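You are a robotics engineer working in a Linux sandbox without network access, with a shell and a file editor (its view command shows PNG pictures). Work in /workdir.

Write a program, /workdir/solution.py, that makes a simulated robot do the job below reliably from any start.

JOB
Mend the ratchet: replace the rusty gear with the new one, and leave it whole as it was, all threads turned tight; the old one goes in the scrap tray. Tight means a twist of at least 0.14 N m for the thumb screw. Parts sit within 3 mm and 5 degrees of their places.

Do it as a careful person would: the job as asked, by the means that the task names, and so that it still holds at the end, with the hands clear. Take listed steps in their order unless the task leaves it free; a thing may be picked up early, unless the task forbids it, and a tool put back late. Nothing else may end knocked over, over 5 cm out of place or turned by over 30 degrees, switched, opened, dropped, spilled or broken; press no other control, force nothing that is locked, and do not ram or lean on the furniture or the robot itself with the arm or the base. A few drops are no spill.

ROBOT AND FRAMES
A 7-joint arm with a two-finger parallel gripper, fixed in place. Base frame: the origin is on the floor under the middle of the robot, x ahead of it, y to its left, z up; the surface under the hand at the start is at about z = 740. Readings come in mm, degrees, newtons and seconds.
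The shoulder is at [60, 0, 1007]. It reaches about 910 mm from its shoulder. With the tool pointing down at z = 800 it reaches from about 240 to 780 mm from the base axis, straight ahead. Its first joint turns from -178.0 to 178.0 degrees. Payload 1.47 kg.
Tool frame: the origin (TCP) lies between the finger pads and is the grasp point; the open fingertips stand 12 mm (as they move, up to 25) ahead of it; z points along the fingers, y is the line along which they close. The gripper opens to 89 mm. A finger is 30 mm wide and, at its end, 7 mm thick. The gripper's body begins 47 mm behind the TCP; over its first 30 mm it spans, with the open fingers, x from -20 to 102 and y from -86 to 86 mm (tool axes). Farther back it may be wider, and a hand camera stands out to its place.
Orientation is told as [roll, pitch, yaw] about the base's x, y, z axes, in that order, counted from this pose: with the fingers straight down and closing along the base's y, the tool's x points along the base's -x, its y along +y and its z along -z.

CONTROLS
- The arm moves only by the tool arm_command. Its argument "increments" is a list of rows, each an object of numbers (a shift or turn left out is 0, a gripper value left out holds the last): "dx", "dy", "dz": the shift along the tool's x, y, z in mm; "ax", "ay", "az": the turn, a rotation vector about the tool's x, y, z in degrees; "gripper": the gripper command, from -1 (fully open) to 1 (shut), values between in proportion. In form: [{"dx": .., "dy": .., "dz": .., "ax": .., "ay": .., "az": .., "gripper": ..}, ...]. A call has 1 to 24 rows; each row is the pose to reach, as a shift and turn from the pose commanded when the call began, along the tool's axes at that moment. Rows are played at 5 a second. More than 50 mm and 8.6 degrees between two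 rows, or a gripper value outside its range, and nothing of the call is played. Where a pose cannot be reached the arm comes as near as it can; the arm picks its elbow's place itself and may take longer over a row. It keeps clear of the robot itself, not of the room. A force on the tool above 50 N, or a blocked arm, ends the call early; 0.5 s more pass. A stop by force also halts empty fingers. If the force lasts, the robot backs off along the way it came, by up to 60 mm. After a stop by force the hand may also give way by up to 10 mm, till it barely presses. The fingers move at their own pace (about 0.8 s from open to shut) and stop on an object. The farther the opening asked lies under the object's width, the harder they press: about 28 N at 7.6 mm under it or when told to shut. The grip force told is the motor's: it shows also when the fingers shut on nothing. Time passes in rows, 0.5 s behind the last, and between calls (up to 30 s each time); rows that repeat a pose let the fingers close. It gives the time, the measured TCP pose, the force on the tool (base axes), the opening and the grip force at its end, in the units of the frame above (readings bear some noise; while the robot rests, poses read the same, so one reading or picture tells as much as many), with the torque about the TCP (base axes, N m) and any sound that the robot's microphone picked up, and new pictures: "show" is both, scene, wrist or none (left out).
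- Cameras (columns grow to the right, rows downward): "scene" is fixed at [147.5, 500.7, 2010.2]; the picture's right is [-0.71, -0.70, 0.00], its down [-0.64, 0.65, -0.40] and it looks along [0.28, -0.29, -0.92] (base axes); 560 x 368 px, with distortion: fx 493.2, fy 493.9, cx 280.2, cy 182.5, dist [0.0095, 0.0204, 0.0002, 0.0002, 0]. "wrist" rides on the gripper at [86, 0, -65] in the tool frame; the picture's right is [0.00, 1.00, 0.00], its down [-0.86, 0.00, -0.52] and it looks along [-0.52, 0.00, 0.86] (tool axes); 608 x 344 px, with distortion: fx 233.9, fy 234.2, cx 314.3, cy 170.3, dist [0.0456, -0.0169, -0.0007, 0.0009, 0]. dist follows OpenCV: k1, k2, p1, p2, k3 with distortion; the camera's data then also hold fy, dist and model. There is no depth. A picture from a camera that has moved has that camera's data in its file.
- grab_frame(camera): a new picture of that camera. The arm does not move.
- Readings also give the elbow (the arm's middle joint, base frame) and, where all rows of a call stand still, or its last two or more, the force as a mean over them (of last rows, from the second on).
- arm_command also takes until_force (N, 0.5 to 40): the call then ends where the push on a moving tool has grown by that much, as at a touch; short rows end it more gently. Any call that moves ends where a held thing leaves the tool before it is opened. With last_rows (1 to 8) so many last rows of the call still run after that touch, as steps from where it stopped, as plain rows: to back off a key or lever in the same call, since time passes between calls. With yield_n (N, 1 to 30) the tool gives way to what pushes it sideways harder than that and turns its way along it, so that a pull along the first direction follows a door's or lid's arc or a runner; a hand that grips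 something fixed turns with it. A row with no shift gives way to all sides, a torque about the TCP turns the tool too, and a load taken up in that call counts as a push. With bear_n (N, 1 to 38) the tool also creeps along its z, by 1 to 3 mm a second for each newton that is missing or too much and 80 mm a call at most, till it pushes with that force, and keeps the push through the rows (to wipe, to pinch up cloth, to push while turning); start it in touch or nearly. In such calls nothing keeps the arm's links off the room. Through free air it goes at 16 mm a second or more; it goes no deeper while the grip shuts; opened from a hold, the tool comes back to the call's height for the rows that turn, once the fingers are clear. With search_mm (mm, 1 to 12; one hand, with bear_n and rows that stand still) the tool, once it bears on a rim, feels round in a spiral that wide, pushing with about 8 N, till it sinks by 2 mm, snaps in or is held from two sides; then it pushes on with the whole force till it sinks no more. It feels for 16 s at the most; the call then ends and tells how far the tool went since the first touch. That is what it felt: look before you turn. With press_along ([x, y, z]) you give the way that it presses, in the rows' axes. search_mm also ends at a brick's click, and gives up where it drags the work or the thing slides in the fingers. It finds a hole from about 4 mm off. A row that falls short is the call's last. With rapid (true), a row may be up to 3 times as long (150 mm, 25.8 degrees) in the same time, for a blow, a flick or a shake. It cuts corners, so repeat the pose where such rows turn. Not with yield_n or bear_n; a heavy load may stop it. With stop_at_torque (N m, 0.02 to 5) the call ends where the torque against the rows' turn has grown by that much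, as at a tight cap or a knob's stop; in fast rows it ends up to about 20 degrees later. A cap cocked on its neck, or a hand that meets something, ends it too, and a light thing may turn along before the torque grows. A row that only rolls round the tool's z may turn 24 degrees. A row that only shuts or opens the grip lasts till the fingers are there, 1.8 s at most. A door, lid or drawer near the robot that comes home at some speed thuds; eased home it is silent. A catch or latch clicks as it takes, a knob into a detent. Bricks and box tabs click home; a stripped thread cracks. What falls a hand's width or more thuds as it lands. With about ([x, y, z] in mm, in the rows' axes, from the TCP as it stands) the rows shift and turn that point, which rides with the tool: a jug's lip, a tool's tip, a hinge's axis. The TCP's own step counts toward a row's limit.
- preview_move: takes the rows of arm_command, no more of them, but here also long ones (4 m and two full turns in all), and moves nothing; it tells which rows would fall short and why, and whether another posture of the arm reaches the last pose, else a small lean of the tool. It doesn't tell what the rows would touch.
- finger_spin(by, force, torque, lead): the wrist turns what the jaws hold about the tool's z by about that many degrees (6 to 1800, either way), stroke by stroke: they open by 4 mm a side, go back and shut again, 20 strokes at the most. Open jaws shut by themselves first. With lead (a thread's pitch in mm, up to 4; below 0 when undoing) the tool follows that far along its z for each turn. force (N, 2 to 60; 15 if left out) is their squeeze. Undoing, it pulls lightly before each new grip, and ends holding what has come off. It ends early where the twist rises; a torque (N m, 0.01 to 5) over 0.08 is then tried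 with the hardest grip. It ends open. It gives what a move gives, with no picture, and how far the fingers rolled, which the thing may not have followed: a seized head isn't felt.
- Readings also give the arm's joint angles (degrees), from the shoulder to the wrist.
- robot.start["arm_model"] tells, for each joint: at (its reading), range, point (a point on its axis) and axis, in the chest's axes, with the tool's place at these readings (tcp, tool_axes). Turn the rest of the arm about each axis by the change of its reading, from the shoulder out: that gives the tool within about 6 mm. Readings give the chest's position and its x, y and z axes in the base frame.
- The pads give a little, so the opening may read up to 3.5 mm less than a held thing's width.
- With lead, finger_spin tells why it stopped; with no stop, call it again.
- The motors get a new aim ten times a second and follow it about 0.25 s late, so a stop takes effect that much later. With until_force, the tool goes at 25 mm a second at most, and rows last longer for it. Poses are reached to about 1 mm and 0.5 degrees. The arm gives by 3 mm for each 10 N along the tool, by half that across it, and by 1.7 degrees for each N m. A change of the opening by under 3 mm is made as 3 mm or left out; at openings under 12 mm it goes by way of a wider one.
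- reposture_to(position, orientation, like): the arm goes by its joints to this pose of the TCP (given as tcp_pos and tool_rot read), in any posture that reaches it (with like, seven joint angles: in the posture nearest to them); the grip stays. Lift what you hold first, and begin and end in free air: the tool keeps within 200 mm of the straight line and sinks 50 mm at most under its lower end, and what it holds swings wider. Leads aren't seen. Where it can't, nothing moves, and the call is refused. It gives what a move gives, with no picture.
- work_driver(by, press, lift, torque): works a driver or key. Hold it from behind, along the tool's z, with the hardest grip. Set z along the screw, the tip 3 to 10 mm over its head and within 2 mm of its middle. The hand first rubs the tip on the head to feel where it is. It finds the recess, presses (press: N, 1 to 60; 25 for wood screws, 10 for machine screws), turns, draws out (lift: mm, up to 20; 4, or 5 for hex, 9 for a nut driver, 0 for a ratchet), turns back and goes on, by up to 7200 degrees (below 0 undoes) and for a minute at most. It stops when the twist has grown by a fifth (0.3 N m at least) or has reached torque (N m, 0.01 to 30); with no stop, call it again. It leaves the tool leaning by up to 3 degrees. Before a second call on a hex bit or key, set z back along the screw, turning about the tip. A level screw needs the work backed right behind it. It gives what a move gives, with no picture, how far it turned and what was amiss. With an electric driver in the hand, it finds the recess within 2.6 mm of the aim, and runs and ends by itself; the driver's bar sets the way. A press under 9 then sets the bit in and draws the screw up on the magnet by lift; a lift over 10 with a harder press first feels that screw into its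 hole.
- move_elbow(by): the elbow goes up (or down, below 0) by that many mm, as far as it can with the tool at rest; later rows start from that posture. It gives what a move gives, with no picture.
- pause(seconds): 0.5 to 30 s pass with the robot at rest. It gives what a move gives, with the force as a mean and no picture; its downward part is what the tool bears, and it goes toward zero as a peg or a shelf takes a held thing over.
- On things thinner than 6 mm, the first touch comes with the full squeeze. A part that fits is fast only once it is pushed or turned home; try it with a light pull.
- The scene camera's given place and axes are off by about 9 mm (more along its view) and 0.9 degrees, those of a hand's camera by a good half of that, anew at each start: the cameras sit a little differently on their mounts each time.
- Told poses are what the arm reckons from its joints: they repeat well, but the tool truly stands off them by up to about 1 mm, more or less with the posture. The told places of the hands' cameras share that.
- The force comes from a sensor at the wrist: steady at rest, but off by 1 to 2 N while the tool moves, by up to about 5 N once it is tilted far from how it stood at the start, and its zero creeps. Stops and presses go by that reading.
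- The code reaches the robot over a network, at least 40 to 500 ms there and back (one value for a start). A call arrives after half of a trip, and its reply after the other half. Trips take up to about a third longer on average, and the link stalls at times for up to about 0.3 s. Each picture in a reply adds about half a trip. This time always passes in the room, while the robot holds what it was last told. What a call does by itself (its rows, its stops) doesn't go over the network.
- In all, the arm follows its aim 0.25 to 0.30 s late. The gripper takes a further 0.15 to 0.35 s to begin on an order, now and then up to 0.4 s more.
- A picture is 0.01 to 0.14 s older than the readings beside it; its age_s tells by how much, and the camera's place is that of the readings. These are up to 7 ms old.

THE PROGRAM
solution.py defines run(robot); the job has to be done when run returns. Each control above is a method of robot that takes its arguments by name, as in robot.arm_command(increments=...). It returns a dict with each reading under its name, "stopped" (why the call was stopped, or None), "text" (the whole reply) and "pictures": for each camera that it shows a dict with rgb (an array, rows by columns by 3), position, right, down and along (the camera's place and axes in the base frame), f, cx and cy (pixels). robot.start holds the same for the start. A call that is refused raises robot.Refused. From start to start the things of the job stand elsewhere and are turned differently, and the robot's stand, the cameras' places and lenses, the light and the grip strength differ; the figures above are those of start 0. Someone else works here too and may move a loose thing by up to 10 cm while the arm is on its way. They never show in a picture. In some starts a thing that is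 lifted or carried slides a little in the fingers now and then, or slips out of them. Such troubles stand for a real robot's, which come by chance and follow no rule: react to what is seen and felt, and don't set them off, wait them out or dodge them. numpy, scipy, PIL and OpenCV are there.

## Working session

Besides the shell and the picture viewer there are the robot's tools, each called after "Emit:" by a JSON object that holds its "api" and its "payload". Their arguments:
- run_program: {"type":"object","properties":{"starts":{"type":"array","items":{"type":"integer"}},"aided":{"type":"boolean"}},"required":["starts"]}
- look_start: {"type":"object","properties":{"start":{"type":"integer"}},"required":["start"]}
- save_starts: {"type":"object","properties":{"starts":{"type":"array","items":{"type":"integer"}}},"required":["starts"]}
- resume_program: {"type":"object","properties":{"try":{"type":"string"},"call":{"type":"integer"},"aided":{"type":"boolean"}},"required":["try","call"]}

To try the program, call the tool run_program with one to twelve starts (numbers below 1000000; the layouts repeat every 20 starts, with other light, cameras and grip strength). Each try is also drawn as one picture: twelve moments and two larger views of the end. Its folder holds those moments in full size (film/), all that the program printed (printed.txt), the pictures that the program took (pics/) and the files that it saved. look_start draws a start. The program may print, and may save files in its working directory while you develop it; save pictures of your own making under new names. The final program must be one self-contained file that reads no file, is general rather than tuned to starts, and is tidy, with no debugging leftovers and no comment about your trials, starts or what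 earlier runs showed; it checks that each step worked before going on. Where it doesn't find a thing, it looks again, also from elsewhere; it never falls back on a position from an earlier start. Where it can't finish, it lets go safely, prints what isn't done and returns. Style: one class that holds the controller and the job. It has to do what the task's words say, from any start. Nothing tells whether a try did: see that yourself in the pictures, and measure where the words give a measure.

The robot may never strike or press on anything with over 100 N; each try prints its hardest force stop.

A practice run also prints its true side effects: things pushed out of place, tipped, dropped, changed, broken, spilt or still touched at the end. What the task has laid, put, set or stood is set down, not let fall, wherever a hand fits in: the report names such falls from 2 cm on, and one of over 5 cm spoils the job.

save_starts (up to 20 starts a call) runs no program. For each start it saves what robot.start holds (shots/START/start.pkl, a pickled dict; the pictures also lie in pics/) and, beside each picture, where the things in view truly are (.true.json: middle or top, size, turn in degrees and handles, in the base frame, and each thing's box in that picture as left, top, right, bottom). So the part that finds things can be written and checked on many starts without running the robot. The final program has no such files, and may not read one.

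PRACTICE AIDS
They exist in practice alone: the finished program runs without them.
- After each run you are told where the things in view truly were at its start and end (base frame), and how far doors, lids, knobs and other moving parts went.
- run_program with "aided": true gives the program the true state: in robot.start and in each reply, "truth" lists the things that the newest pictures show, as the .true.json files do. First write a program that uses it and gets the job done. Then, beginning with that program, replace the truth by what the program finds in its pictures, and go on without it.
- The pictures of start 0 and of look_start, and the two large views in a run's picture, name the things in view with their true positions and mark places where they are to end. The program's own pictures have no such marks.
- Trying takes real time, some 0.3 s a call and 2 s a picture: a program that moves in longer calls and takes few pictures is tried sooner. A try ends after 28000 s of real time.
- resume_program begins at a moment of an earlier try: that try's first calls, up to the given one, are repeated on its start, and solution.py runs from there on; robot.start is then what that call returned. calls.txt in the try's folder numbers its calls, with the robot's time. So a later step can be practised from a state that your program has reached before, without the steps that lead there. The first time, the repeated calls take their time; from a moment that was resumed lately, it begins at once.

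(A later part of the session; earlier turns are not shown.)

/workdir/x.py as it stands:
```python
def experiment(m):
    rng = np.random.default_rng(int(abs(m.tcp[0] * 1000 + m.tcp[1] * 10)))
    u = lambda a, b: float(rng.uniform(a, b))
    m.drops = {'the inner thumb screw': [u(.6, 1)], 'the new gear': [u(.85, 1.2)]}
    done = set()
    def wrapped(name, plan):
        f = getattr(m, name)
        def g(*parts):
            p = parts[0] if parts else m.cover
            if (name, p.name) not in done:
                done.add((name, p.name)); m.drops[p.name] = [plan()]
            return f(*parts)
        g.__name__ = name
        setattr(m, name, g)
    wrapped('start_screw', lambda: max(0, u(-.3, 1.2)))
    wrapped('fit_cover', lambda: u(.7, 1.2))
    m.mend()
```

```bash
cd /workdir && wc -l p1_head.py p2_ctrl.py p3_job.py dev.py x.py && cat p1_head.py
```

```text
  557 p1_head.py
  241 p2_ctrl.py
  620 p3_job.py
   99 dev.py
   17 x.py
 1534 total
"""Mends the ratchet: the rusty gear goes in the scrap tray, the new one takes its place.

Lengths are in mm and angles in degrees. A pose on the bench is (x, y, turn). The ratchet's
own frame has its origin on the gear's axis and its x along the handle.
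"""
from contextlib import suppress
from itertools import chain, product
from types import SimpleNamespace

import cv2
import numpy as np
from scipy.optimize import least_squares
from scipy.spatial.transform import Rotation

# The hand.
FULL_OPENING = 88.8
TIP_REACH = ((0, 21, 29, 40, 60, 88.8), (24.4, 25.2, 25.1, 24.2, 21.1, 12.4))  # by opening
FINGERS_DOWN = np.diag([-1.0, 1.0, -1.0])
HAND = np.diag([1.0, -1.0, -1.0])  # the hand's axes in the tool's: x toward the camera, z up
SHOULDER, ARM_LENGTH, WRIST_OUT, WRIST_UP = np.array([60.0, 0, 1007]), 635.0, 76.0, 247.0
MOUNT_SPREAD = np.array([8, 8, 12, 1, 1, 1.0])  # how far the hand camera may sit off its place

# The parts. Heights count from the bench, or from the part's foot where it can be moved.
BENCH_Z = 740.0
BODY_TOP, POCKET_FLOOR = 38.0, 19.0
SCREW_PLACES = (52.0, -42.0)
SCREW_LENGTH, SCREW_HEAD, SCREW_SEAT, PITCH = 40.0, 21.0, 31.0, 1.0
PLATE, BOSS_TOP, BOSS = 5.0, 14.6, 39.0
WHEEL_TOP, GEAR_TOP, DRIVE = 18.0, 55.0, 19.0
HOLDER_AT, HOLDER_TOP, HOLDER_HOLES = (195.0, -115.0), 20.0, (30.0, -30.0)
TRAY_FLOOR = 4.0
THREAD, THREAD_START = 12.0, 37.0  # a screw's thread length; its foot's height as the thread takes
TIGHT = 0.22  # N m; the job asks for 0.14 at least
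MOST_LEAN = 62.0  # of the tool near the bench, with the camera on top
CLEAR = 80.0  # a carried part's foot passes over everything at this height

# Places in the ratchet's frame: for pictures from high up, and for putting things down.
LOOKOUTS = ((-20, -60), (-170, -70), (150, -130), (300, -130))
FAR_LOOKOUTS = ((-320, -150), (-80, -230), (460, -120), (100, 20))
PARKING = ((190, -210), (340, -210), (50, -220))

# Rough colours, for the sketches that the parts are searched by.
BENCH, WOOD, DARK_WOOD = (118, 90, 68), (158, 122, 74), (100, 76, 46)
RED, DARK_RED, BRASS, DARK_BRASS = (175, 55, 52), (115, 32, 30), (205, 170, 70), (105, 70, 15)
STEEL, DARK_STEEL, BLACKENED = (205, 203, 200), (85, 70, 55), (84, 82, 86)
RUST, DARK_RUST, HOLE = (125, 75, 55), (65, 40, 30), (30, 22, 15)
GROUNDS = {TRAY_FLOOR: RED, POCKET_FLOOR: STEEL, THREAD_START: BLACKENED}  # round a foot so high


# ---------------------------------------------------------------- geometry

def wrap(angle, period=360.0):
    return (angle + period / 2) % period - period / 2


def turned(angle):
    c, s = np.cos(np.radians(angle)), np.sin(np.radians(angle))
    return np.array([[c, -s], [s, c]])


def placed(pose, points):
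    """Where points given in a part's own frame lie on the bench."""
    return np.asarray(points, float) @ turned(pose[2]).T + pose[:2]


def within(pose, points):
    """Points on the bench, in a part's own frame."""
    return (np.asarray(points, float) - pose[:2]) @ turned(pose[2])


def at_height(points, z):
    points = np.asarray(points, float)
    return np.concatenate([points, np.full(points.shape[:-1] + (1,), z)], -1)


def bearing(vector):
    return np.degrees(np.arctan2(vector[1], vector[0]))


def leaning(tilt, toward):
    """The rotation vector that tilts the upright toward a bearing."""
    return np.r_[turned(toward) @ (0, tilt), 0]


def tool_axes(yaw, lean=(0, 0, 0)):
    """The tool pointing down at this yaw, then leant by a rotation vector in the base's axes."""
    return rotation(lean) @ rotation((0, 0, yaw)) @ FINGERS_DOWN


def yaw_and_lean(axes):
    yaw = bearing(-axes[:, 0])
    return yaw, Rotation.from_matrix(axes @ tool_axes(yaw).T).as_rotvec(degrees=True)


def rotation(vector):
    return Rotation.from_rotvec(vector, degrees=True).as_matrix()


def tip_reach(opening):
    return float(np.interp(opening, *TIP_REACH))


def hand_points(width, opening):
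    """Points on the hand's underside in the tool's axes, for fingers that shut down to a width."""
    tip, gap = tip_reach(width), opening / 2
    finger = [(width / 2 + 2, tip), (gap, tip), (gap + 7, tip), (gap + 13, 5), (gap + 26, -22)]
    return np.array([(x, side * y, z) for x in (-15, -7, 0, 7, 15) for y, z in finger for side in (-1, 1)]
                    + [(x, y, -47) for x in (-20, 20) for y in np.linspace(-86, 86, 12)]
                    + [(x, y, -47) for x in (45, 75, 102) for y in (-25, -8, 8, 25)])


def overreach(place, axes=FINGERS_DOWN):
    """How much too far off a pose is for the tool; below 0 if within reach."""
    x, y, z = place - WRIST_UP * axes[:, 2] - SHOULDER
    return np.hypot(np.hypot(x, y) - WRIST_OUT, z) - ARM_LENGTH


def reachable(place, axes=FINGERS_DOWN):
    """The point, drawn in toward the robot as far as the tool needs to get there."""
    place = np.array(place, float)
    while overreach(place, axes) > 0:
        place[:2] *= 0.995
    return place


def disc(x, y, radius, count=24):
    a = np.arange(count) * 2 * np.pi / count
    return np.c_[x + radius * np.cos(a), y + radius * np.sin(a)]


def box(x0, x1, y0, y1):
    return np.array([[x0, y0], [x1, y0], [x1, y1], [x0, y1]], float)


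def hull(*shapes):
    points = np.vstack(shapes)
    return points[cv2.convexHull(points.astype(np.float32), returnPoints=False).ravel()]


def inside(shape, points, margin):
    """Which points lie within a margin round a convex, anticlockwise outline."""
    sides = np.roll(shape, -1, axis=0) - shape
    normals = np.c_[sides[:, 1], -sides[:, 0]] / np.linalg.norm(sides, axis=1, keepdims=True)
    return (points[..., :2] @ normals.T < (shape * normals).sum(1) + margin).all(-1)


def rim(shape, height, count, contrast=0):
    """Edge points along an anticlockwise outline.

    Each is a row of x, y, height, outward normal, contrast and rise. The contrast is 1 where the
    inside is the brighter, -1 where it is the darker, else 0. The rise is 1 on an upright edge.
    """
    ring = np.vstack([shape, shape[:1]])
    sides = np.diff(ring, axis=0)
    lengths = np.linalg.norm(sides, axis=1)
    ends = np.r_[0, np.cumsum(lengths)]
    along = (np.arange(count) + 0.5) / count * ends[-1]
    side = np.searchsorted(ends, along) - 1
    way = sides[side] / lengths[side, None]
    points = ring[side] + way * (along - ends[side])[:, None]
    return np.c_[points, np.full(count, height), way[:, 1], -way[:, 0], [[contrast, 0]] * count]


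def facing(edges, least):
    """The part of a rim that faces along x, where the hand camera is."""
    return edges[edges[:, 3] > least]


def placed_rim(edges, pose, foot):
    return np.c_[placed(pose, edges[:, :2]), edges[:, 2] + foot,
                 edges[:, 3:5] @ turned(pose[2]).T, edges[:, 5:]]


def raised(sketch, by):
    return [(shape, low + by, high + by, side, top) for shape, low, high, side, top in sketch]


def corners(sketch):
    return np.vstack([at_height(shape, z) for shape, *heights, _, _ in sketch for z in heights])


def outline(sketch, eye):
    """The edges of a sketch that show from an eye in its own frame."""
    rows = []
    for shape, low, high, *_ in sketch:
        rows += [rim(shape, z, int(cv2.arcLength(np.float32(shape), True) / 3)) for z in {low, high}]
        ahead, aside = -within((*eye[:2], bearing(eye)), shape).T
        for corner in shape[np.argsort(np.arctan2(aside, ahead))[[0, -1]]]:
            rows += [[*corner, z, *corner / np.linalg.norm(corner), 0, 1] for z in np.arange(low + 1, high, 2)]
    edges = np.vstack(rows)
    rays = (eye - edges[:, :3]) / np.linalg.norm(eye - edges[:, :3], axis=1, keepdims=True)
    points = edges[:, None, :3] + np.geomspace(1.5, 50, 10)[:, None] * rays[:, None]
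    hidden = [inside(shape, points, -0.6) & (low < points[..., 2]) & (points[..., 2] < high)
              for shape, low, high, *_ in sketch]
    return edges[~np.any(hidden, axis=(0, 2))]


def stances(tilts, step, turns):
    """Ways to lie: the axes for each tilt, toward bearings all round, at each turn."""
    return [rotation(leaning(tilt, toward)) @ rotation((0, 0, turn)) for tilt in tilts
            for toward in range(0, 360, step if tilt % 180 else 360) for turn in turns]


# ---------------------------------------------------------------- models of the parts
# A sketch is a list of prisms (outline, bottom, top, side colour, top colour), drawn in order.

PLATE_SHAPE = hull(disc(-42, 0, 11.1, 72), disc(0, 0, 32.9, 72), disc(52, 0, 15.6, 72))

COVER_SKETCH = [(PLATE_SHAPE, 0, PLATE, HOLE, BLACKENED),
                (disc(0, 0, BOSS / 2), PLATE, BOSS_TOP, HOLE, BLACKENED),
                (disc(0, 0, 14.8), BOSS_TOP, BOSS_TOP, DARK_STEEL, DARK_STEEL)]
HEAD_SKETCH = ([(box(-75, 110, -50, 50), 0, 12, DARK_WOOD, WOOD),
                (PLATE_SHAPE, 12, BODY_TOP, DARK_WOOD, DARK_WOOD)]
               + raised(COVER_SKETCH, BODY_TOP)
               + [(box(-9.5, 9.5, -9.5, 9.5), 53, 73, DARK_RUST, RUST)]
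               + [(disc(x, 0, 10), 59, 71, DARK_BRASS, BRASS) for x in SCREW_PLACES])
RATCHET_SKETCH = ([(box(-75, 415, -50, 50), 0, 12, DARK_WOOD, WOOD),
                   (box(65, 280, -11, 11), 25, 25, BLACKENED, BLACKENED),
                   (box(65, 280, -5, 5), 32, 32, STEEL, STEEL),
                   (box(280, 398, -13, 13), 26, 30, DARK_RED, RED)] + HEAD_SKETCH[1:])
HOLDER_SKETCH = ([(box(-50, 50, -16, 16), 0, HOLDER_TOP, DARK_WOOD, WOOD),
                  (disc(0, 0, 3.5), HOLDER_TOP, HOLDER_TOP, STEEL, STEEL)]
                 + [(disc(x, 0, 3.8), HOLDER_TOP, HOLDER_TOP, HOLE, HOLE) for x in HOLDER_HOLES])
GEAR_SKETCH = [(disc(0, 0, 21.6), 0, WHEEL_TOP, DARK_STEEL, STEEL),
               (disc(0, 0, 13.5), WHEEL_TOP, 34, DARK_STEEL, STEEL),
               (box(-9.5, 9.5, -9.5, 9.5), 34, 53, DARK_STEEL, DARK_STEEL),
               (box(-8, 8, -8, 8), GEAR_TOP, GEAR_TOP, STEEL, STEEL)]
OLD_GEAR_SKETCH = [prism[:3] + (DARK_RUST, RUST) for prism in GEAR_SKETCH]
SCREW_SKETCH = [(disc(0, 0, 2.9), 0, THREAD, DARK_BRASS, DARK_BRASS),
                (disc(0, 0, 6.05), THREAD, 28, DARK_BRASS, DARK_BRASS),
                (disc(0, 0, 10.2), 28, SCREW_LENGTH, DARK_BRASS, BRASS)]
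TRAY_SKETCH = [(box(-70, 70, -55, 55), 0, 25, DARK_RED, DARK_RED),
               (box(-60, 60, -45, 45), 12, 12, RED, RED)]

# What the hand has to keep off, as outlines and heights. The leaflet leans away behind the ratchet.
RATCHET_BLOCKS = ([(box(-75, 415, -50, 50), 12), (PLATE_SHAPE, BODY_TOP), (box(60, 400, -12, 12), 37),
                   (box(-12, 12, -46, 46), 30), (box(-67, -50, -11, 11), 30), (box(325, 355, -28, 28), 30)]
                  + [(box(-150, 450, 105 + 0.7 * z, 300), z + 20) for z in range(0, 240, 20)])
HOLDER_BLOCKS = [(box(-50, 50, -16, 16), HOLDER_TOP)]
TRAY_BLOCKS = ([(box(-70, 70, y - 3, y + 3), 25) for y in (-52, 52)]
               + [(box(x - 3, x + 3, -55, 55), 25) for x in (-67, 67)])

HOLDER_EDGES = np.vstack([rim(box(-49.8, 49.8, -15.9, 15.9), HOLDER_TOP, 80, 1)]
                         + [rim(disc(x, 0, 3.85), HOLDER_TOP, 12, -1) for x in HOLDER_HOLES])
COVER_EDGES = np.vstack([rim(PLATE_SHAPE, PLATE, 110), rim(disc(0, 0, 19.45, 72), BOSS_TOP, 30),
                         rim(disc(0, 0, 14.8, 72), BOSS_TOP, 30)])
HEAD_EDGES = np.vstack([placed_rim(COVER_EDGES, (0, 0, 0), BODY_TOP)]
                       + [rim(disc(x, 0, 9.6, 60), SCREW_SEAT + SCREW_LENGTH, 30)
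                          for x in SCREW_PLACES])
LOOSE_COVER_EDGES = np.vstack([COVER_EDGES] + [rim(disc(x, 0, 3.75), PLATE, 16) for x in SCREW_PLACES])
BODY_EDGES = np.vstack([rim(PLATE_SHAPE, BODY_TOP, 110, 1), rim(disc(0, 0, 22.75, 72), BODY_TOP, 40)]
                       + [rim(disc(x, 0, 3.4), BODY_TOP, 14, -1) for x in SCREW_PLACES])
GEAR_EDGES = np.vstack([rim(disc(0, 0, 21.5, 72), WHEEL_TOP, 60, 1),
                        rim(box(-7.55, 7.55, -7.55, 7.55), GEAR_TOP, 40, 1)])
OLD_GEAR_EDGES = rim(disc(0, 0, 21.5, 72), WHEEL_TOP, 60)
SCREW_EDGES = rim(disc(0, 0, 9.6, 60), SCREW_LENGTH, 40)
HELD_SCREW_EDGES = np.vstack([SCREW_EDGES, facing(rim(disc(0, 0, 10.1, 60), 28.2, 40), 0.45),
                              facing(rim(disc(0, 0, 6.1, 60), 12, 30), 0.1),
                              facing(rim(disc(0, 0, 2.7, 60), 0, 24), 0.1)])
HELD_GEAR_EDGES = np.vstack([facing(rim(disc(0, 0, 21.3, 72), z, 60), 0.3) for z in (0, WHEEL_TOP)]
                            + [rim(box(-7.55, 7.55, -7.55, 7.55), GEAR_TOP, 40)])

# For each loose part: its models, the share of its edges that has to show, the turn after which
# it looks the same, the width at which it is gripped, and the tool's height over its foot then.
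# For when it has fallen: the ways it may lie, the heights and widths at which it can be gripped
# from the side, and the tilt from which it rights itself.
SCREW = dict(sketch=SCREW_SKETCH, edges=SCREW_EDGES, held_edges=HELD_SCREW_EDGES,
             share=0.6, period=1, width=21.0, hold=50.0,
             stances=stances((0, 35, 75, 110, 180), 15, [0]), sides=[(34, 21.0)], breadth=21, slack=0)
COVER = dict(sketch=COVER_SKETCH, edges=LOOSE_COVER_EDGES, held_edges=LOOSE_COVER_EDGES,
             share=0.6, period=360, width=40.0, hold=30.5,
             stances=stances((0, 20), 60, range(0, 360, 10)), sides=[])
NEW_GEAR = dict(sketch=GEAR_SKETCH, edges=GEAR_EDGES, held_edges=HELD_GEAR_EDGES,
                share=0.6, period=90, width=19.0, hold=61.0,
                stances=stances((0, 30, 65, 108), 15, (0, 45)), sides=[(9, 44.0), (48, 22.0)], breadth=44, slack=28)
OLD_GEAR = dict(NEW_GEAR, sketch=OLD_GEAR_SKETCH, edges=OLD_GEAR_EDGES, held_edges=None, share=0.3)


def loose_part(name, model, **more):
    """A part and where it was last known: its foot's pose and height, and its lean.

    It is astray when it has to be sought.
    """
    return SimpleNamespace(name=name, pose=None, foot=0.0, lean=np.zeros(3), astray=False,
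                           length=corners(model["sketch"])[:, 2].max(), **model, **more)


# ---------------------------------------------------------------- pictures

def make_view(picture):
    """A picture with its camera's told place; `free` marks the pixels that show the bench."""
    left, _, right = np.linalg.svd(np.array([picture[k] for k in ("right", "down", "along")]).T)
    rgb = np.ascontiguousarray(picture["rgb"], np.uint8)
    view = SimpleNamespace(
        rgb=rgb, smooth=cv2.GaussianBlur(rgb.astype(np.float32), (0, 0), 0.7),
        free=np.ones(rgb.shape[:2], np.uint8),
        told_place=np.array(picture["position"], float), told_axes=left @ right,
        focal=np.array([picture["f"], picture.get("fy", picture["f"])]),
        centre=np.array([picture["cx"], picture["cy"]]),
        lens=np.array(picture.get("dist", np.zeros(5)), float))
    return mounted(view, np.zeros(6))


def mounted(view, mount):
    """Corrects the view's camera by a shift and a turn in its own axes."""
    view.place = view.told_place + view.told_axes @ mount[:3]
    view.axes = view.told_axes @ rotation(mount[3:])
    return view


def seen_from(view, place, axes):
    """The view with its camera given in another frame."""
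    return SimpleNamespace(**{**vars(view), "place": (view.place - place) @ axes,
                              "axes": axes.T @ view.axes})


def hide(view, points):
    """Marks the pixels that a thing with these corners covers."""
    cv2.fillConvexPoly(view.free, np.round(hull(project(view, points))).astype(np.int32), 0)


def hide_fingers(view, tcp, axes, opening):
    """Marks the pixels that the hand's own fingers cover."""
    near, tip = opening / 2 - 1.5, tip_reach(opening) + 1.5
    finger = ((near, tip), (near + 11, tip), (near, -25), (near + 30, -25))
    for side in (-1, 1):
        hide(view, tcp + np.array([(x, side * y, z) for x in (-17, 17) for y, z in finger]) @ axes.T)
    view.free[int(project(view, tcp + axes @ (17, 0, -22))[1]):] = 0
    return view


def hide_white(view, size):
    """Marks wide white areas, such as the arm and the leaflet, as not showing the bench."""
    lab = cv2.cvtColor(view.smooth.astype(np.uint8), cv2.COLOR_RGB2LAB).astype(float)
    white = (np.hypot(lab[..., 1] - 128, lab[..., 2] - 128) < 0.09 * lab[..., 0]) & (lab[..., 0] > 110)
    white = cv2.morphologyEx(white.astype(np.uint8), cv2.MORPH_OPEN, np.ones((size, size), np.uint8))
    view.free[cv2.dilate(white, np.ones((5, 5), np.uint8)) > 0] = 0
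    return view


def project(view, points):
    """Pixels of points in the base frame; far outside the picture for those out of view."""
    local = (np.asarray(points, float) - view.place) @ view.axes
    depth = np.maximum(local[..., 2], 1.0)
    x, y = local[..., 0] / depth, local[..., 1] / depth
    square = x * x + y * y
    k1, k2, p1, p2, k3 = view.lens
    r = np.minimum(square, 2.6)
    gain = 1 + r * (k1 + r * (k2 + r * k3))
    bent = np.stack([x * gain + 2 * p1 * x * y + p2 * (square + 2 * x * x),
                     y * gain + 2 * p2 * x * y + p1 * (square + 2 * y * y)], -1)
    return np.where(local[..., 2:] > 1, np.clip(bent, -9, 9), 9) * view.focal + view.centre


def sample(image, pixels, how=cv2.INTER_LINEAR):
    pixels = pixels.astype(np.float32)
    return cv2.remap(image, pixels[..., 0], pixels[..., 1], how)


def plan_grid(pose, low, high, grain):
    """Points on the bench that fill a rectangle in a pose's frame."""
    steps = (np.arange(a, b, grain) + grain / 2 for a, b in zip(low, high))
    return placed(pose, np.stack(np.meshgrid(*steps), -1))


def plan_view(view, pose, low, high, grain, z):
    """The picture laid flat on the level z over such a rectangle, and what of it is seen."""
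    pixels = project(view, at_height(plan_grid(pose, low, high, grain), z))
    return sample(view.rgb, pixels), sample(view.free, pixels, cv2.INTER_NEAREST) > 0


def shades(rgb):
    """Lightness and two colour channels, weighed so that shadows count for less."""
    return cv2.cvtColor(rgb, cv2.COLOR_RGB2LAB).astype(np.float32) * np.float32([0.4, 1, 1])


def draw_sketch(sketch, eye, level, grain, ground):
    """The sketch as seen from an eye in its own frame, laid flat on a level, and its corner."""
    def flat(shape, height):
        return eye[:2] + (shape - eye[:2]) * (eye[2] - level) / (eye[2] - height)

    faces, margin = [], 4 + 3 * grain
    for shape, low, high, side, top in sketch:
        faces += [(hull(flat(shape, low), flat(shape, high)), side), (flat(shape, high), top)]
    points = np.vstack([face for face, _ in faces])
    corner = points.min(0) - margin
    size = np.ceil((points.max(0) + margin - corner) / grain).astype(int)
    image = np.full((size[1] * 3, size[0] * 3, 3), ground, np.uint8)
    for face, colour in faces:
        cv2.fillPoly(image, [np.round((face - corner) / grain * 3 - 0.5).astype(np.int32)], colour)
    image = cv2.resize(image, tuple(size), interpolation=cv2.INTER_AREA)
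    return cv2.GaussianBlur(image, (0, 0), 0.8), corner


def match(view, sketch, foot, centre, half, grain, turns, ground=BENCH):
    """The best likeness to the sketch within `half` of a place, and the pose that has it."""
    level = np.median([prism[2] for prism in sketch])
    best = (-1.0, np.r_[centre[:2], 0.0])
    for turn in turns:
        frame = np.r_[centre[:2], turn]
        eye = np.r_[within(frame, view.place[:2]), view.place[2] - foot]
        drawing, corner = draw_sketch(sketch, eye, level, grain, ground)
        far = corner + np.array(drawing.shape[1::-1]) * grain
        image, seen = plan_view(view, frame, corner - half, far + half, grain, foot + level)
        if seen.sum() < drawing.size / 8:
            continue
        image[~seen] = np.median(image[seen], axis=0)
        scores = cv2.matchTemplate(shades(image), shades(drawing), cv2.TM_CCOEFF_NORMED)
        _, score, _, where = cv2.minMaxLoc(scores)
        if score > best[0]:
            best = (score, np.r_[placed(frame, np.array(where) * grain - half), turn])
    return best


def search(view, sketch, foot, centre, half, grain, turns, tile):
    """Matches tile by tile over a wide square; gives (likeness, pose) pairs, the best first."""
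    steps = np.arange(-half + tile, half + tile, 2 * tile)
    tiles = [centre[:2] + np.array([x, y]) for x in steps for y in steps]
    found = [match(view, sketch, foot, at, 1.15 * tile, grain, turns) for at in tiles]
    return sorted(found, key=lambda pair: -pair[0])


def project_edges(view, edges):
    """The pixels of edge points, and the direction in which each edge runs there."""
    pixels = project(view, edges[:, :3])
    tangents = np.where(edges[:, 6:], (0, 0, 1), np.c_[-edges[:, 4], edges[:, 3], edges[:, 6]])
    along = project(view, edges[:, :3] + 0.3 * tangents) - pixels
    return pixels, along / (np.linalg.norm(along, axis=1, keepdims=True) + 1e-9)


def find_edges(view, edges, reach):
    """For each model point the nearby edge in the picture: pixel, normal, in view, found."""
    points, normals, contrast = edges[:, :3], at_height(edges[:, 3:5], 0), edges[:, 5]
    pixels, along = project_edges(view, edges)
    across = np.c_[-along[:, 1], along[:, 0]]
    across *= np.sign(((project(view, points + 0.3 * normals) - pixels) * across).sum(1))[:, None]
    steps = np.arange(-reach - 1, reach + 1.01, 0.5)
    lines = pixels[:, None] + steps[:, None] * across[:, None]
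    visible = sample(view.free, lines, cv2.INTER_NEAREST).all(1)
    profile = sum(sample(view.smooth, lines + k * along[:, None], cv2.INTER_CUBIC)
                  for k in (-1, 0, 1)) / 3
    change = profile[:, 2:] - profile[:, :-2]
    strength = np.linalg.norm(change, axis=2)
    steps = steps[1:-1]
    peak = np.zeros(strength.shape, bool)
    peak[:, 1:-1] = (strength[:, 1:-1] >= strength[:, 2:]) & (strength[:, 1:-1] >= strength[:, :-2])
    peak &= contrast[:, None] * change.sum(2) <= 0
    merit = strength * peak * np.exp(-0.5 * (steps / reach) ** 2)
    best = np.clip(merit.argmax(1), 1, len(steps) - 2)
    before, top, after = (strength[np.arange(len(best)), best + k] for k in (-1, 0, 1))
    fine = np.clip(0.25 * (before - after) / np.minimum(before - 2 * top + after, -1e-6), -0.5, 0.5)
    found = visible & (merit.max(1) > 4)
    return pixels + (steps[best] + fine)[:, None] * across, across, visible, found


def agreement(view, edges):
    """The share of the model's visible points that have an edge within a pixel."""
    pixels, across, visible, found = find_edges(view, edges, 2)
    gaps = ((project(view, edges[:, :3]) - pixels) * across).sum(1)[found]
    return (np.abs(gaps) < 1).sum() / max(visible.sum(), len(visible) / 3)


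def fit_edges(scene, guess, spread, reaches=(5, 3, 2)):
    """Adjusts unknowns till the models lie on the pictures' edges.

    scene(unknowns) gives (view, edges) pairs. Returns the unknowns and each pair's agreement.
    """
    unknowns, stiffness = np.array(guess, float), 1 / np.maximum(spread, 1e-3) ** 2
    for reach in reaches:
        marks = [find_edges(view, edges, reach) for view, edges in scene(unknowns)]

        def gaps(x):
            return [((project(view, edges[:, :3]) - pixels) * across).sum(1)[found]
                    for (view, edges), (pixels, across, _, found) in zip(scene(x), marks)]

        gap = np.concatenate(gaps(unknowns))
        slopes = np.array([np.concatenate(gaps(unknowns + nudge)) - gap
                           for nudge in 0.01 * np.eye(len(guess))]) / 0.01
        step = np.zeros(len(guess))
        for tolerance in np.geomspace(reach, reach / 4, 8):
            weighed = slopes / (1 + ((gap + step @ slopes) / tolerance) ** 2)
            step = -np.linalg.solve(weighed @ slopes.T + np.diag(stiffness),
                                    weighed @ gap + stiffness * (unknowns - guess))
        unknowns = unknowns + step
    return unknowns, [agreement(view, edges) for view, edges in scene(unknowns)]


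def fit_pose(views, edges, foot, guess):
    """The pose of one part that stands on a known level, and how well its edges agree."""
    pose, shares = fit_edges(lambda x: [(view, placed_rim(edges, x, foot)) for view in views],
                             guess, np.full(3, 8.0), (5, 4, 3, 2))
    return pose, float(np.mean(shares))



def changes(before, after, frame, level):
    """Places where two rounds of pictures from the same poses differ."""
    low, high, grain, near = np.array([-330, -330]), (470, 180), 2, np.ones((3, 3), np.uint8)
    grid, total, weight = plan_grid(frame, low, high, grain), 0, 1e-20
    for pair in zip(before, after):
        images, masks = zip(*(plan_view(view, frame, low, high, grain, level) for view in pair))
        seen = cv2.erode(np.uint8(masks[0] & masks[1]), near, iterations=3) > 0
        old, new = (np.sqrt(cv2.GaussianBlur(np.float32(image), (0, 0), 1)) for image in images)
        new *= np.median(old[seen], axis=0) / np.median(new[seen], axis=0)
        beyond = np.maximum(np.maximum(new - cv2.dilate(old, near), cv2.erode(old, near) - new), 0)
        trust = seen / (((grid - pair[1].place[:2]) ** 2).sum(2) + 100 ** 2) ** 3
        total, weight = total + trust * np.linalg.norm(beyond, axis=2), weight + trust
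    difference, places = cv2.GaussianBlur(np.minimum(total / weight, 2), (0, 0), 4), []
    while difference.max() > 0.35 and len(places) < 25:
        places.append(grid.reshape(-1, 2)[difference.argmax()])
        difference[np.linalg.norm(grid - places[-1], axis=2) < 45] = 0
    return places


def edge_maps(view):
    """How clear an edge each pixel has, for eight directions, as one tall picture."""
    right, down = (cv2.Sobel(np.sqrt(view.smooth), -1, *way) / 8 for way in ((1, 0), (0, 1)))
    slopes = [np.linalg.norm(down * np.cos(a) - right * np.sin(a), axis=2) for a in np.arange(8) * np.pi / 8]
    maps = [np.clip((slopes[k] - slopes[k - 4]) / 0.15, 0, 1) * view.free for k in range(8)]
    return cv2.GaussianBlur(np.float32(np.vstack(maps)), (0, 0), 1)


def likely_poses(views, part, centre):
    """The best foot and axes for each of a part's stances near a point of the bench, best first."""
    steps, up = np.arange(-40, 41, 2.5), np.array([0, 0, 15.0])
    places = centre + np.stack(np.meshgrid(steps, steps, np.arange(0, 41, 4)), -1).reshape(-1, 3)
    points = corners(part.sketch)
    feet = [-np.r_[axes[:2] @ points.mean(0), (points @ axes[2]).min()] for axes in part.stances]
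    scores = np.zeros((len(feet), len(places)), np.float32)
    for view in views:
        maps, pixels = edge_maps(view), project(view, places + up)
        slopes = [project(view, places + up + way) - pixels for way in np.eye(3)]
        columns, rows = np.float32(slopes + [pixels]).T
        for score, foot, axes in zip(scores, feet, part.stances):
            local = seen_from(view, centre + foot, axes)
            edges = outline(part.sketch, local.place)
            layer = np.round(bearing(project_edges(local, edges)[1].T) / 22.5) % 8
            offsets = np.float32(at_height(edges[:, :3] @ axes.T + foot - up, 1)).T
            score += cv2.remap(maps, columns @ offsets, rows @ offsets + np.float32(layer * len(view.rgb)),
                               cv2.INTER_NEAREST).mean(1)
    return [(places[scores[k].argmax()] + feet[k], part.stances[k]) for k in np.argsort(-scores.max(1))]


def fit_free_pose(views, sketch, foot, axes):
    """How well a sketch that may lie any way fits the pictures, and its foot and axes then."""
    middle = corners(sketch).mean(0)

    def moved(x):
        now = axes @ rotation(x[3:])
        return foot + x[:3] + (axes - now) @ middle, now

    for reaches in ((5, 4), (4, 3), (3, 2)):
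        outlines = [outline(sketch, (view.place - foot) @ axes) for view in views]
        step, shares = fit_edges(lambda x: zip((seen_from(view, *moved(x)) for view in views), outlines),
                                 np.zeros(6), np.repeat([5.0, 10.0], 3), reaches)
        foot, axes = moved(step)
    return np.mean(shares), foot, axes
```

```bash
cd /workdir && cat p2_ctrl.py
```

```text
# ---------------------------------------------------------------- the robot and its job

class RatchetMender:
    def __init__(self, robot):
        self.robot = robot
        self.mount = np.zeros(6)
        self.bench = BENCH_Z
        self.ratchet = self.holder = self.tray = self.first_views = None
        self.screws = [loose_part(f"the {end} thumb screw", SCREW, seat=seat, hole=hole)
                       for end, seat, hole in zip(("inner", "outer"), SCREW_PLACES, HOLDER_HOLES)]
        self.cover = loose_part("the cover", COVER)
        self.old_gear = loose_part("the rusty gear", OLD_GEAR)
        self.new_gear = loose_part("the new gear", NEW_GEAR)
        self.parts = self.screws + [self.cover, self.old_gear, self.new_gear]
        self.part, self.width = None, 0.0  # what the hand holds, and at which opening
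        self.held = self.seen = np.zeros(6)  # its foot and tilt in the hand: as reckoned, as pictured
        self.read(robot.start)
        view = make_view(robot.start["pictures"]["wrist"])
        self.eye_place = (view.told_place - self.tcp) @ self.axes
        self.eye_axes = self.axes.T @ view.told_axes

    # ------------------------------------------------------------ moving

    def read(self, reply):
        """Takes in a reply. The aim, the pose last commanded, is only known through readings."""
        self.now = reply
        self.tcp = self.aim = np.array(reply["tcp_pos"], float)
        self.axes = self.aim_axes = self.goal_axes = (
            Rotation.from_euler("xyz", reply["tool_rot"], degrees=True).as_matrix() @ FINGERS_DOWN)
        self.opening = reply["gripper_width"]
        return reply

    @property
    def yaw(self):
        return yaw_and_lean(self.goal_axes)[0]

    @property
    def height(self):
        return self.tcp[2] - self.bench

    def wrist_after(self, swing, place):
        """The last joint's angle after a swing in yaw and a move to a place."""
        return self.now["joint angles"][6] - swing + wrap(bearing(place) - bearing(self.tcp))

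    def move(self, place, axes=None, opening=None, step=35, rest=0, **stops):
        """Moves in a straight line, turning the way the wrist allows. True if stopped on the way."""
        start, axes = self.aim, self.goal_axes if axes is None else axes
        (yaw0, lean0), (yaw, lean) = yaw_and_lean(self.aim_axes), yaw_and_lean(axes)
        swing = wrap(yaw - yaw0)
        if abs(swing) > 10:
            swing = min((swing - 360, swing, swing + 360), key=lambda s: abs(self.wrist_after(s, place)))
        count = int(max(np.linalg.norm(place - start) / step,
                        np.hypot(swing, np.linalg.norm(lean - lean0)) / 8)) + 1
        poses = [(start + f * (place - start), tool_axes(yaw0 + f * swing, lean0 + f * (lean - lean0)))
                 for f in np.r_[np.arange(1, count + 1) / count, np.ones(rest)]]
        stopped = any(self.play(poses[first:first + 20], opening, **stops)
                      for first in range(0, len(poses), 20))
        if not stopped or np.linalg.norm(axes - self.axes) < 0.05:
            self.goal_axes = axes
        return stopped

    def row(self, place, axes):
        """A pose as the controller takes it."""
        shift = self.aim_axes.T @ (place - self.aim)
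        turn = Rotation.from_matrix(self.aim_axes.T @ axes).as_rotvec(degrees=True)
        return dict(zip(("dx", "dy", "dz", "ax", "ay", "az"), map(float, np.r_[shift, turn])))

    def in_reach(self, *poses):
        return "would fall short" not in self.robot.preview_move(increments=[self.row(*p) for p in poses])

    def play(self, poses, opening=None, **stops):
        """Sends poses as one call. True if it was stopped; raises if the arm fell short."""
        rows = [self.row(*pose) for pose in poses]
        if opening is not None:
            rows[0]["gripper"] = float(np.clip(1 - 2 * opening / FULL_OPENING, -1, 1))
        reply = self.read(self.robot.arm_command(increments=rows, **stops))
        if reply["stopped"] or "bear_n" in stops:
            return bool(reply["stopped"])
        place, axes = poses[-1]
        turn_left = Rotation.from_matrix(axes @ self.axes.T).as_rotvec(degrees=True)
        short = np.linalg.norm(place - self.tcp) > 6 or np.linalg.norm(turn_left) > 3
        if short and "out of reach" in reply["text"]:
            raise RuntimeError("the arm can't reach a pose that the job needs")
        self.aim, self.aim_axes = (place + self.tcp) / 2, rotation(turn_left / 2) @ self.axes
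        self.goal_axes = axes
        return False

    def settle(self, place, axes=None, **options):
        """Moves, then corrects till the readings agree with the goal. True if stopped on the way."""
        axes = self.goal_axes if axes is None else axes
        for _ in range(4):
            if self.move(place, axes, rest=1, **options):
                return True
            askew = np.degrees(Rotation.from_matrix(axes @ self.axes.T).magnitude())
            if np.linalg.norm(self.tcp[:2] - place[:2]) < 0.4 and askew < 0.35:
                break
        return False

    def grip(self, opening):
        """Moves only the fingers, and waits for them."""
        axes = self.goal_axes
        self.play([(self.aim, self.aim_axes)], opening)
        self.goal_axes = axes

    def over(self, place, height):
        """The point at a height above the bench, over a place."""
        return np.r_[place[:2], self.bench + height]

    def rise(self, height, **options):
        """Goes straight up, if the tool is lower than this above the bench."""
        if self.height < height - 2:
            self.move(reachable(self.over(self.aim, height), self.goal_axes), **options)

    def travel(self, place, height, yaw, opening=None):
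        """Goes to a point, staying above everything on the bench on the way."""
        clear = max(height, 115)
        self.rise(min(clear, 180))
        self.move(reachable(self.over(place, clear)), tool_axes(yaw), opening, rest=int(clear == height))
        if height < clear:
            self.move(self.over(place, height), rest=1)

    def along(self, quarter=1):
        """The yaw that puts the camera on the handle's side (1), behind (2) or on the head's (3)."""
        return self.ratchet[2] + 90 + 90 * quarter

    # ------------------------------------------------------------ looking

    def picture(self):
        return self.robot.grab_frame(camera="wrist")["pictures"]["wrist"]

    def look(self):
        """A picture from the hand. Its camera's place also tells where the tool has come to rest."""
        view = mounted(make_view(self.picture()), self.mount)
        self.axes = view.told_axes @ self.eye_axes.T
        self.tcp = view.told_place - self.axes @ self.eye_place
        return hide_fingers(view, self.tcp, self.axes, self.opening)

    def look_at(self, place, height, yaw, back=0.0):
        """A picture from over a place, with the fingers `back` mm past it so the camera is nearer."""
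        if abs(self.now["joint angles"][2]) > 60:  # the elbow has wandered off to one side
            self.stand_over(bearing(self.tcp), self.yaw)
        self.travel(reachable(self.over(place[:2] + turned(yaw) @ (back, 0), height)), height, yaw,
                    FULL_OPENING)
        return self.look()

    def stand_over(self, direction, yaw):
        """Takes up the elbow-up posture, high over the near side of the bench."""
        place = self.over(turned(direction) @ (430, 0), 310)
        self.rise(260)
        like = [direction, -10, 0, 115, 0, 75, wrap(180 - yaw + direction)]
        try:
            self.read(self.robot.reposture_to(position=list(place), orientation=[0, 0, wrap(yaw)],
                                              like=like))
        except self.robot.Refused:
            self.move(place, tool_axes(yaw))
        self.grip(FULL_OPENING)

    def ratchet_in(self, views):
        """The ratchet's rough pose in the clearest of some pictures, or None."""
        found = []
        for view in views:
            hide_white(view, 15)
            rough = search(view, RATCHET_SKETCH, self.bench, np.array([400.0, 0]), 750, 6,
                           np.arange(0, 360, 5), 250)
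            found += [match(view, RATCHET_SKETCH, self.bench, pose, 24, 3, pose[2] + np.arange(-4, 5))
                      for _, pose in rough[:5]]
        score, pose = max(found, key=lambda pair: pair[0])
        return pose if score > 0.5 else None

    def find_ratchet(self):
        pictures = self.robot.start["pictures"]
        self.ratchet = self.ratchet_in([make_view(pictures["scene"]), hide_fingers(
            make_view(pictures["wrist"]), self.tcp, self.axes, self.opening)])
        for direction in (0, -40, 40, -80, 80):
            if self.ratchet is None:
                self.stand_over(direction, direction + 15)
                scene = make_view(self.robot.grab_frame(camera="scene")["pictures"]["scene"])
                self.ratchet = self.ratchet_in([scene, self.look()])
        if self.ratchet is None:
            raise RuntimeError("the ratchet is nowhere in sight")
        self.stand_over(bearing(placed(self.ratchet, (60, 0))), self.along())
        view = self.look_at(placed(self.ratchet, (190, -70)), 290, self.along())
        score, self.ratchet = match(view, HEAD_SKETCH, self.bench, self.ratchet, 60, 2,
                                    self.ratchet[2] + np.arange(-6, 7, 2))
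        sure, self.holder = match(view, HOLDER_SKETCH, self.bench, placed(self.ratchet, HOLDER_AT),
                                  70, 2, self.ratchet[2] + np.arange(-8, 9, 2))
        self.say('find', score, sure, self.ratchet, self.holder)
        if min(score, sure) < 0.4:
            raise RuntimeError("the ratchet's head and the screw holder can't be made out")

    def measure(self):
        """Finds the holder, the ratchet and the hand camera's true mount from views all round."""
        holder_views, head_views = [], []
        for quarter, shift, height in ((1, (-20, 25), 100), (2, (45, -20), 100), (3, (20, 25), 100)):
            holder_views.append(self.look_at(placed(self.holder, shift), height, self.along(quarter)))
        for quarter, shift, height in ((3, (45, -25), 135), (2, (-10, -15), 120), (1, (-25, -25), 135)):
            head_views.append(self.look_at(placed(self.ratchet, shift), height, self.along(quarter)))
        parts = ((holder_views, HOLDER_SKETCH, HOLDER_EDGES, slice(0, 3)),
                 (head_views, HEAD_SKETCH, HEAD_EDGES, slice(3, 6)))
        guess = np.r_[self.holder, self.ratchet, self.mount]
        spread = np.r_[np.full(6, 20.0), MOUNT_SPREAD]
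        marks = []
        for views, sketch, edges, part in parts:
            for view in views:
                score, pose = match(view, sketch, self.bench, guess[part], 36, 1.2,
                                    guess[part][2] + np.arange(-8, 9, 2))
                self.say('  match', score, pose)
                if score > 0.4:
                    points = placed_rim(edges[::10], pose, self.bench)[:, :3]
                    marks.append((view, edges[::10], part, project(view, points)))

        def misfit(x):
            return np.concatenate([(x - guess) / spread] + [
                (project(mounted(view, x[6:]), placed_rim(edges, x[part], self.bench)[:, :3])
                 - pixels).ravel() / 10 for view, edges, part, pixels in marks])

        def scene(x):
            return [(mounted(view, x[6:]), placed_rim(edges, x[part], self.bench))
                    for views, _, edges, part in parts for view in views]

        rough = least_squares(misfit, guess, loss="soft_l1").x
        x, shares = fit_edges(scene, rough, spread, (10, 7, 5, 3, 2))
        self.say('measure', rough, x, np.array(shares))
        if np.median(shares) < 0.6:
            raise RuntimeError("the views of the ratchet don't agree")
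        self.holder, self.ratchet, self.mount = x[:3], x[3:6], x[6:]
        self.feel_bench()
        x, _ = fit_edges(scene, np.r_[x[:6], self.mount], spread)
        self.holder, self.ratchet, self.mount = x[:3], x[3:6], x[6:]
        self.say('measured', x, self.bench)

    def feel_bench(self):
        """Touches the holder's top. Views from above can't tell its height from the camera's."""
        place, level = placed(self.holder, (30, 0)), HOLDER_TOP + tip_reach(0)
        self.travel(place, level + 22, self.along(), opening=0)
        if not self.move(self.over(place, level - 20), step=2.5, until_force=3):
            raise RuntimeError("the holder isn't where it was seen")
        higher = self.tcp[2] - level - self.bench
        self.bench += higher
        self.move(self.over(place, level + 20))
        self.mount[:3] += higher * self.look().told_axes[2]
```

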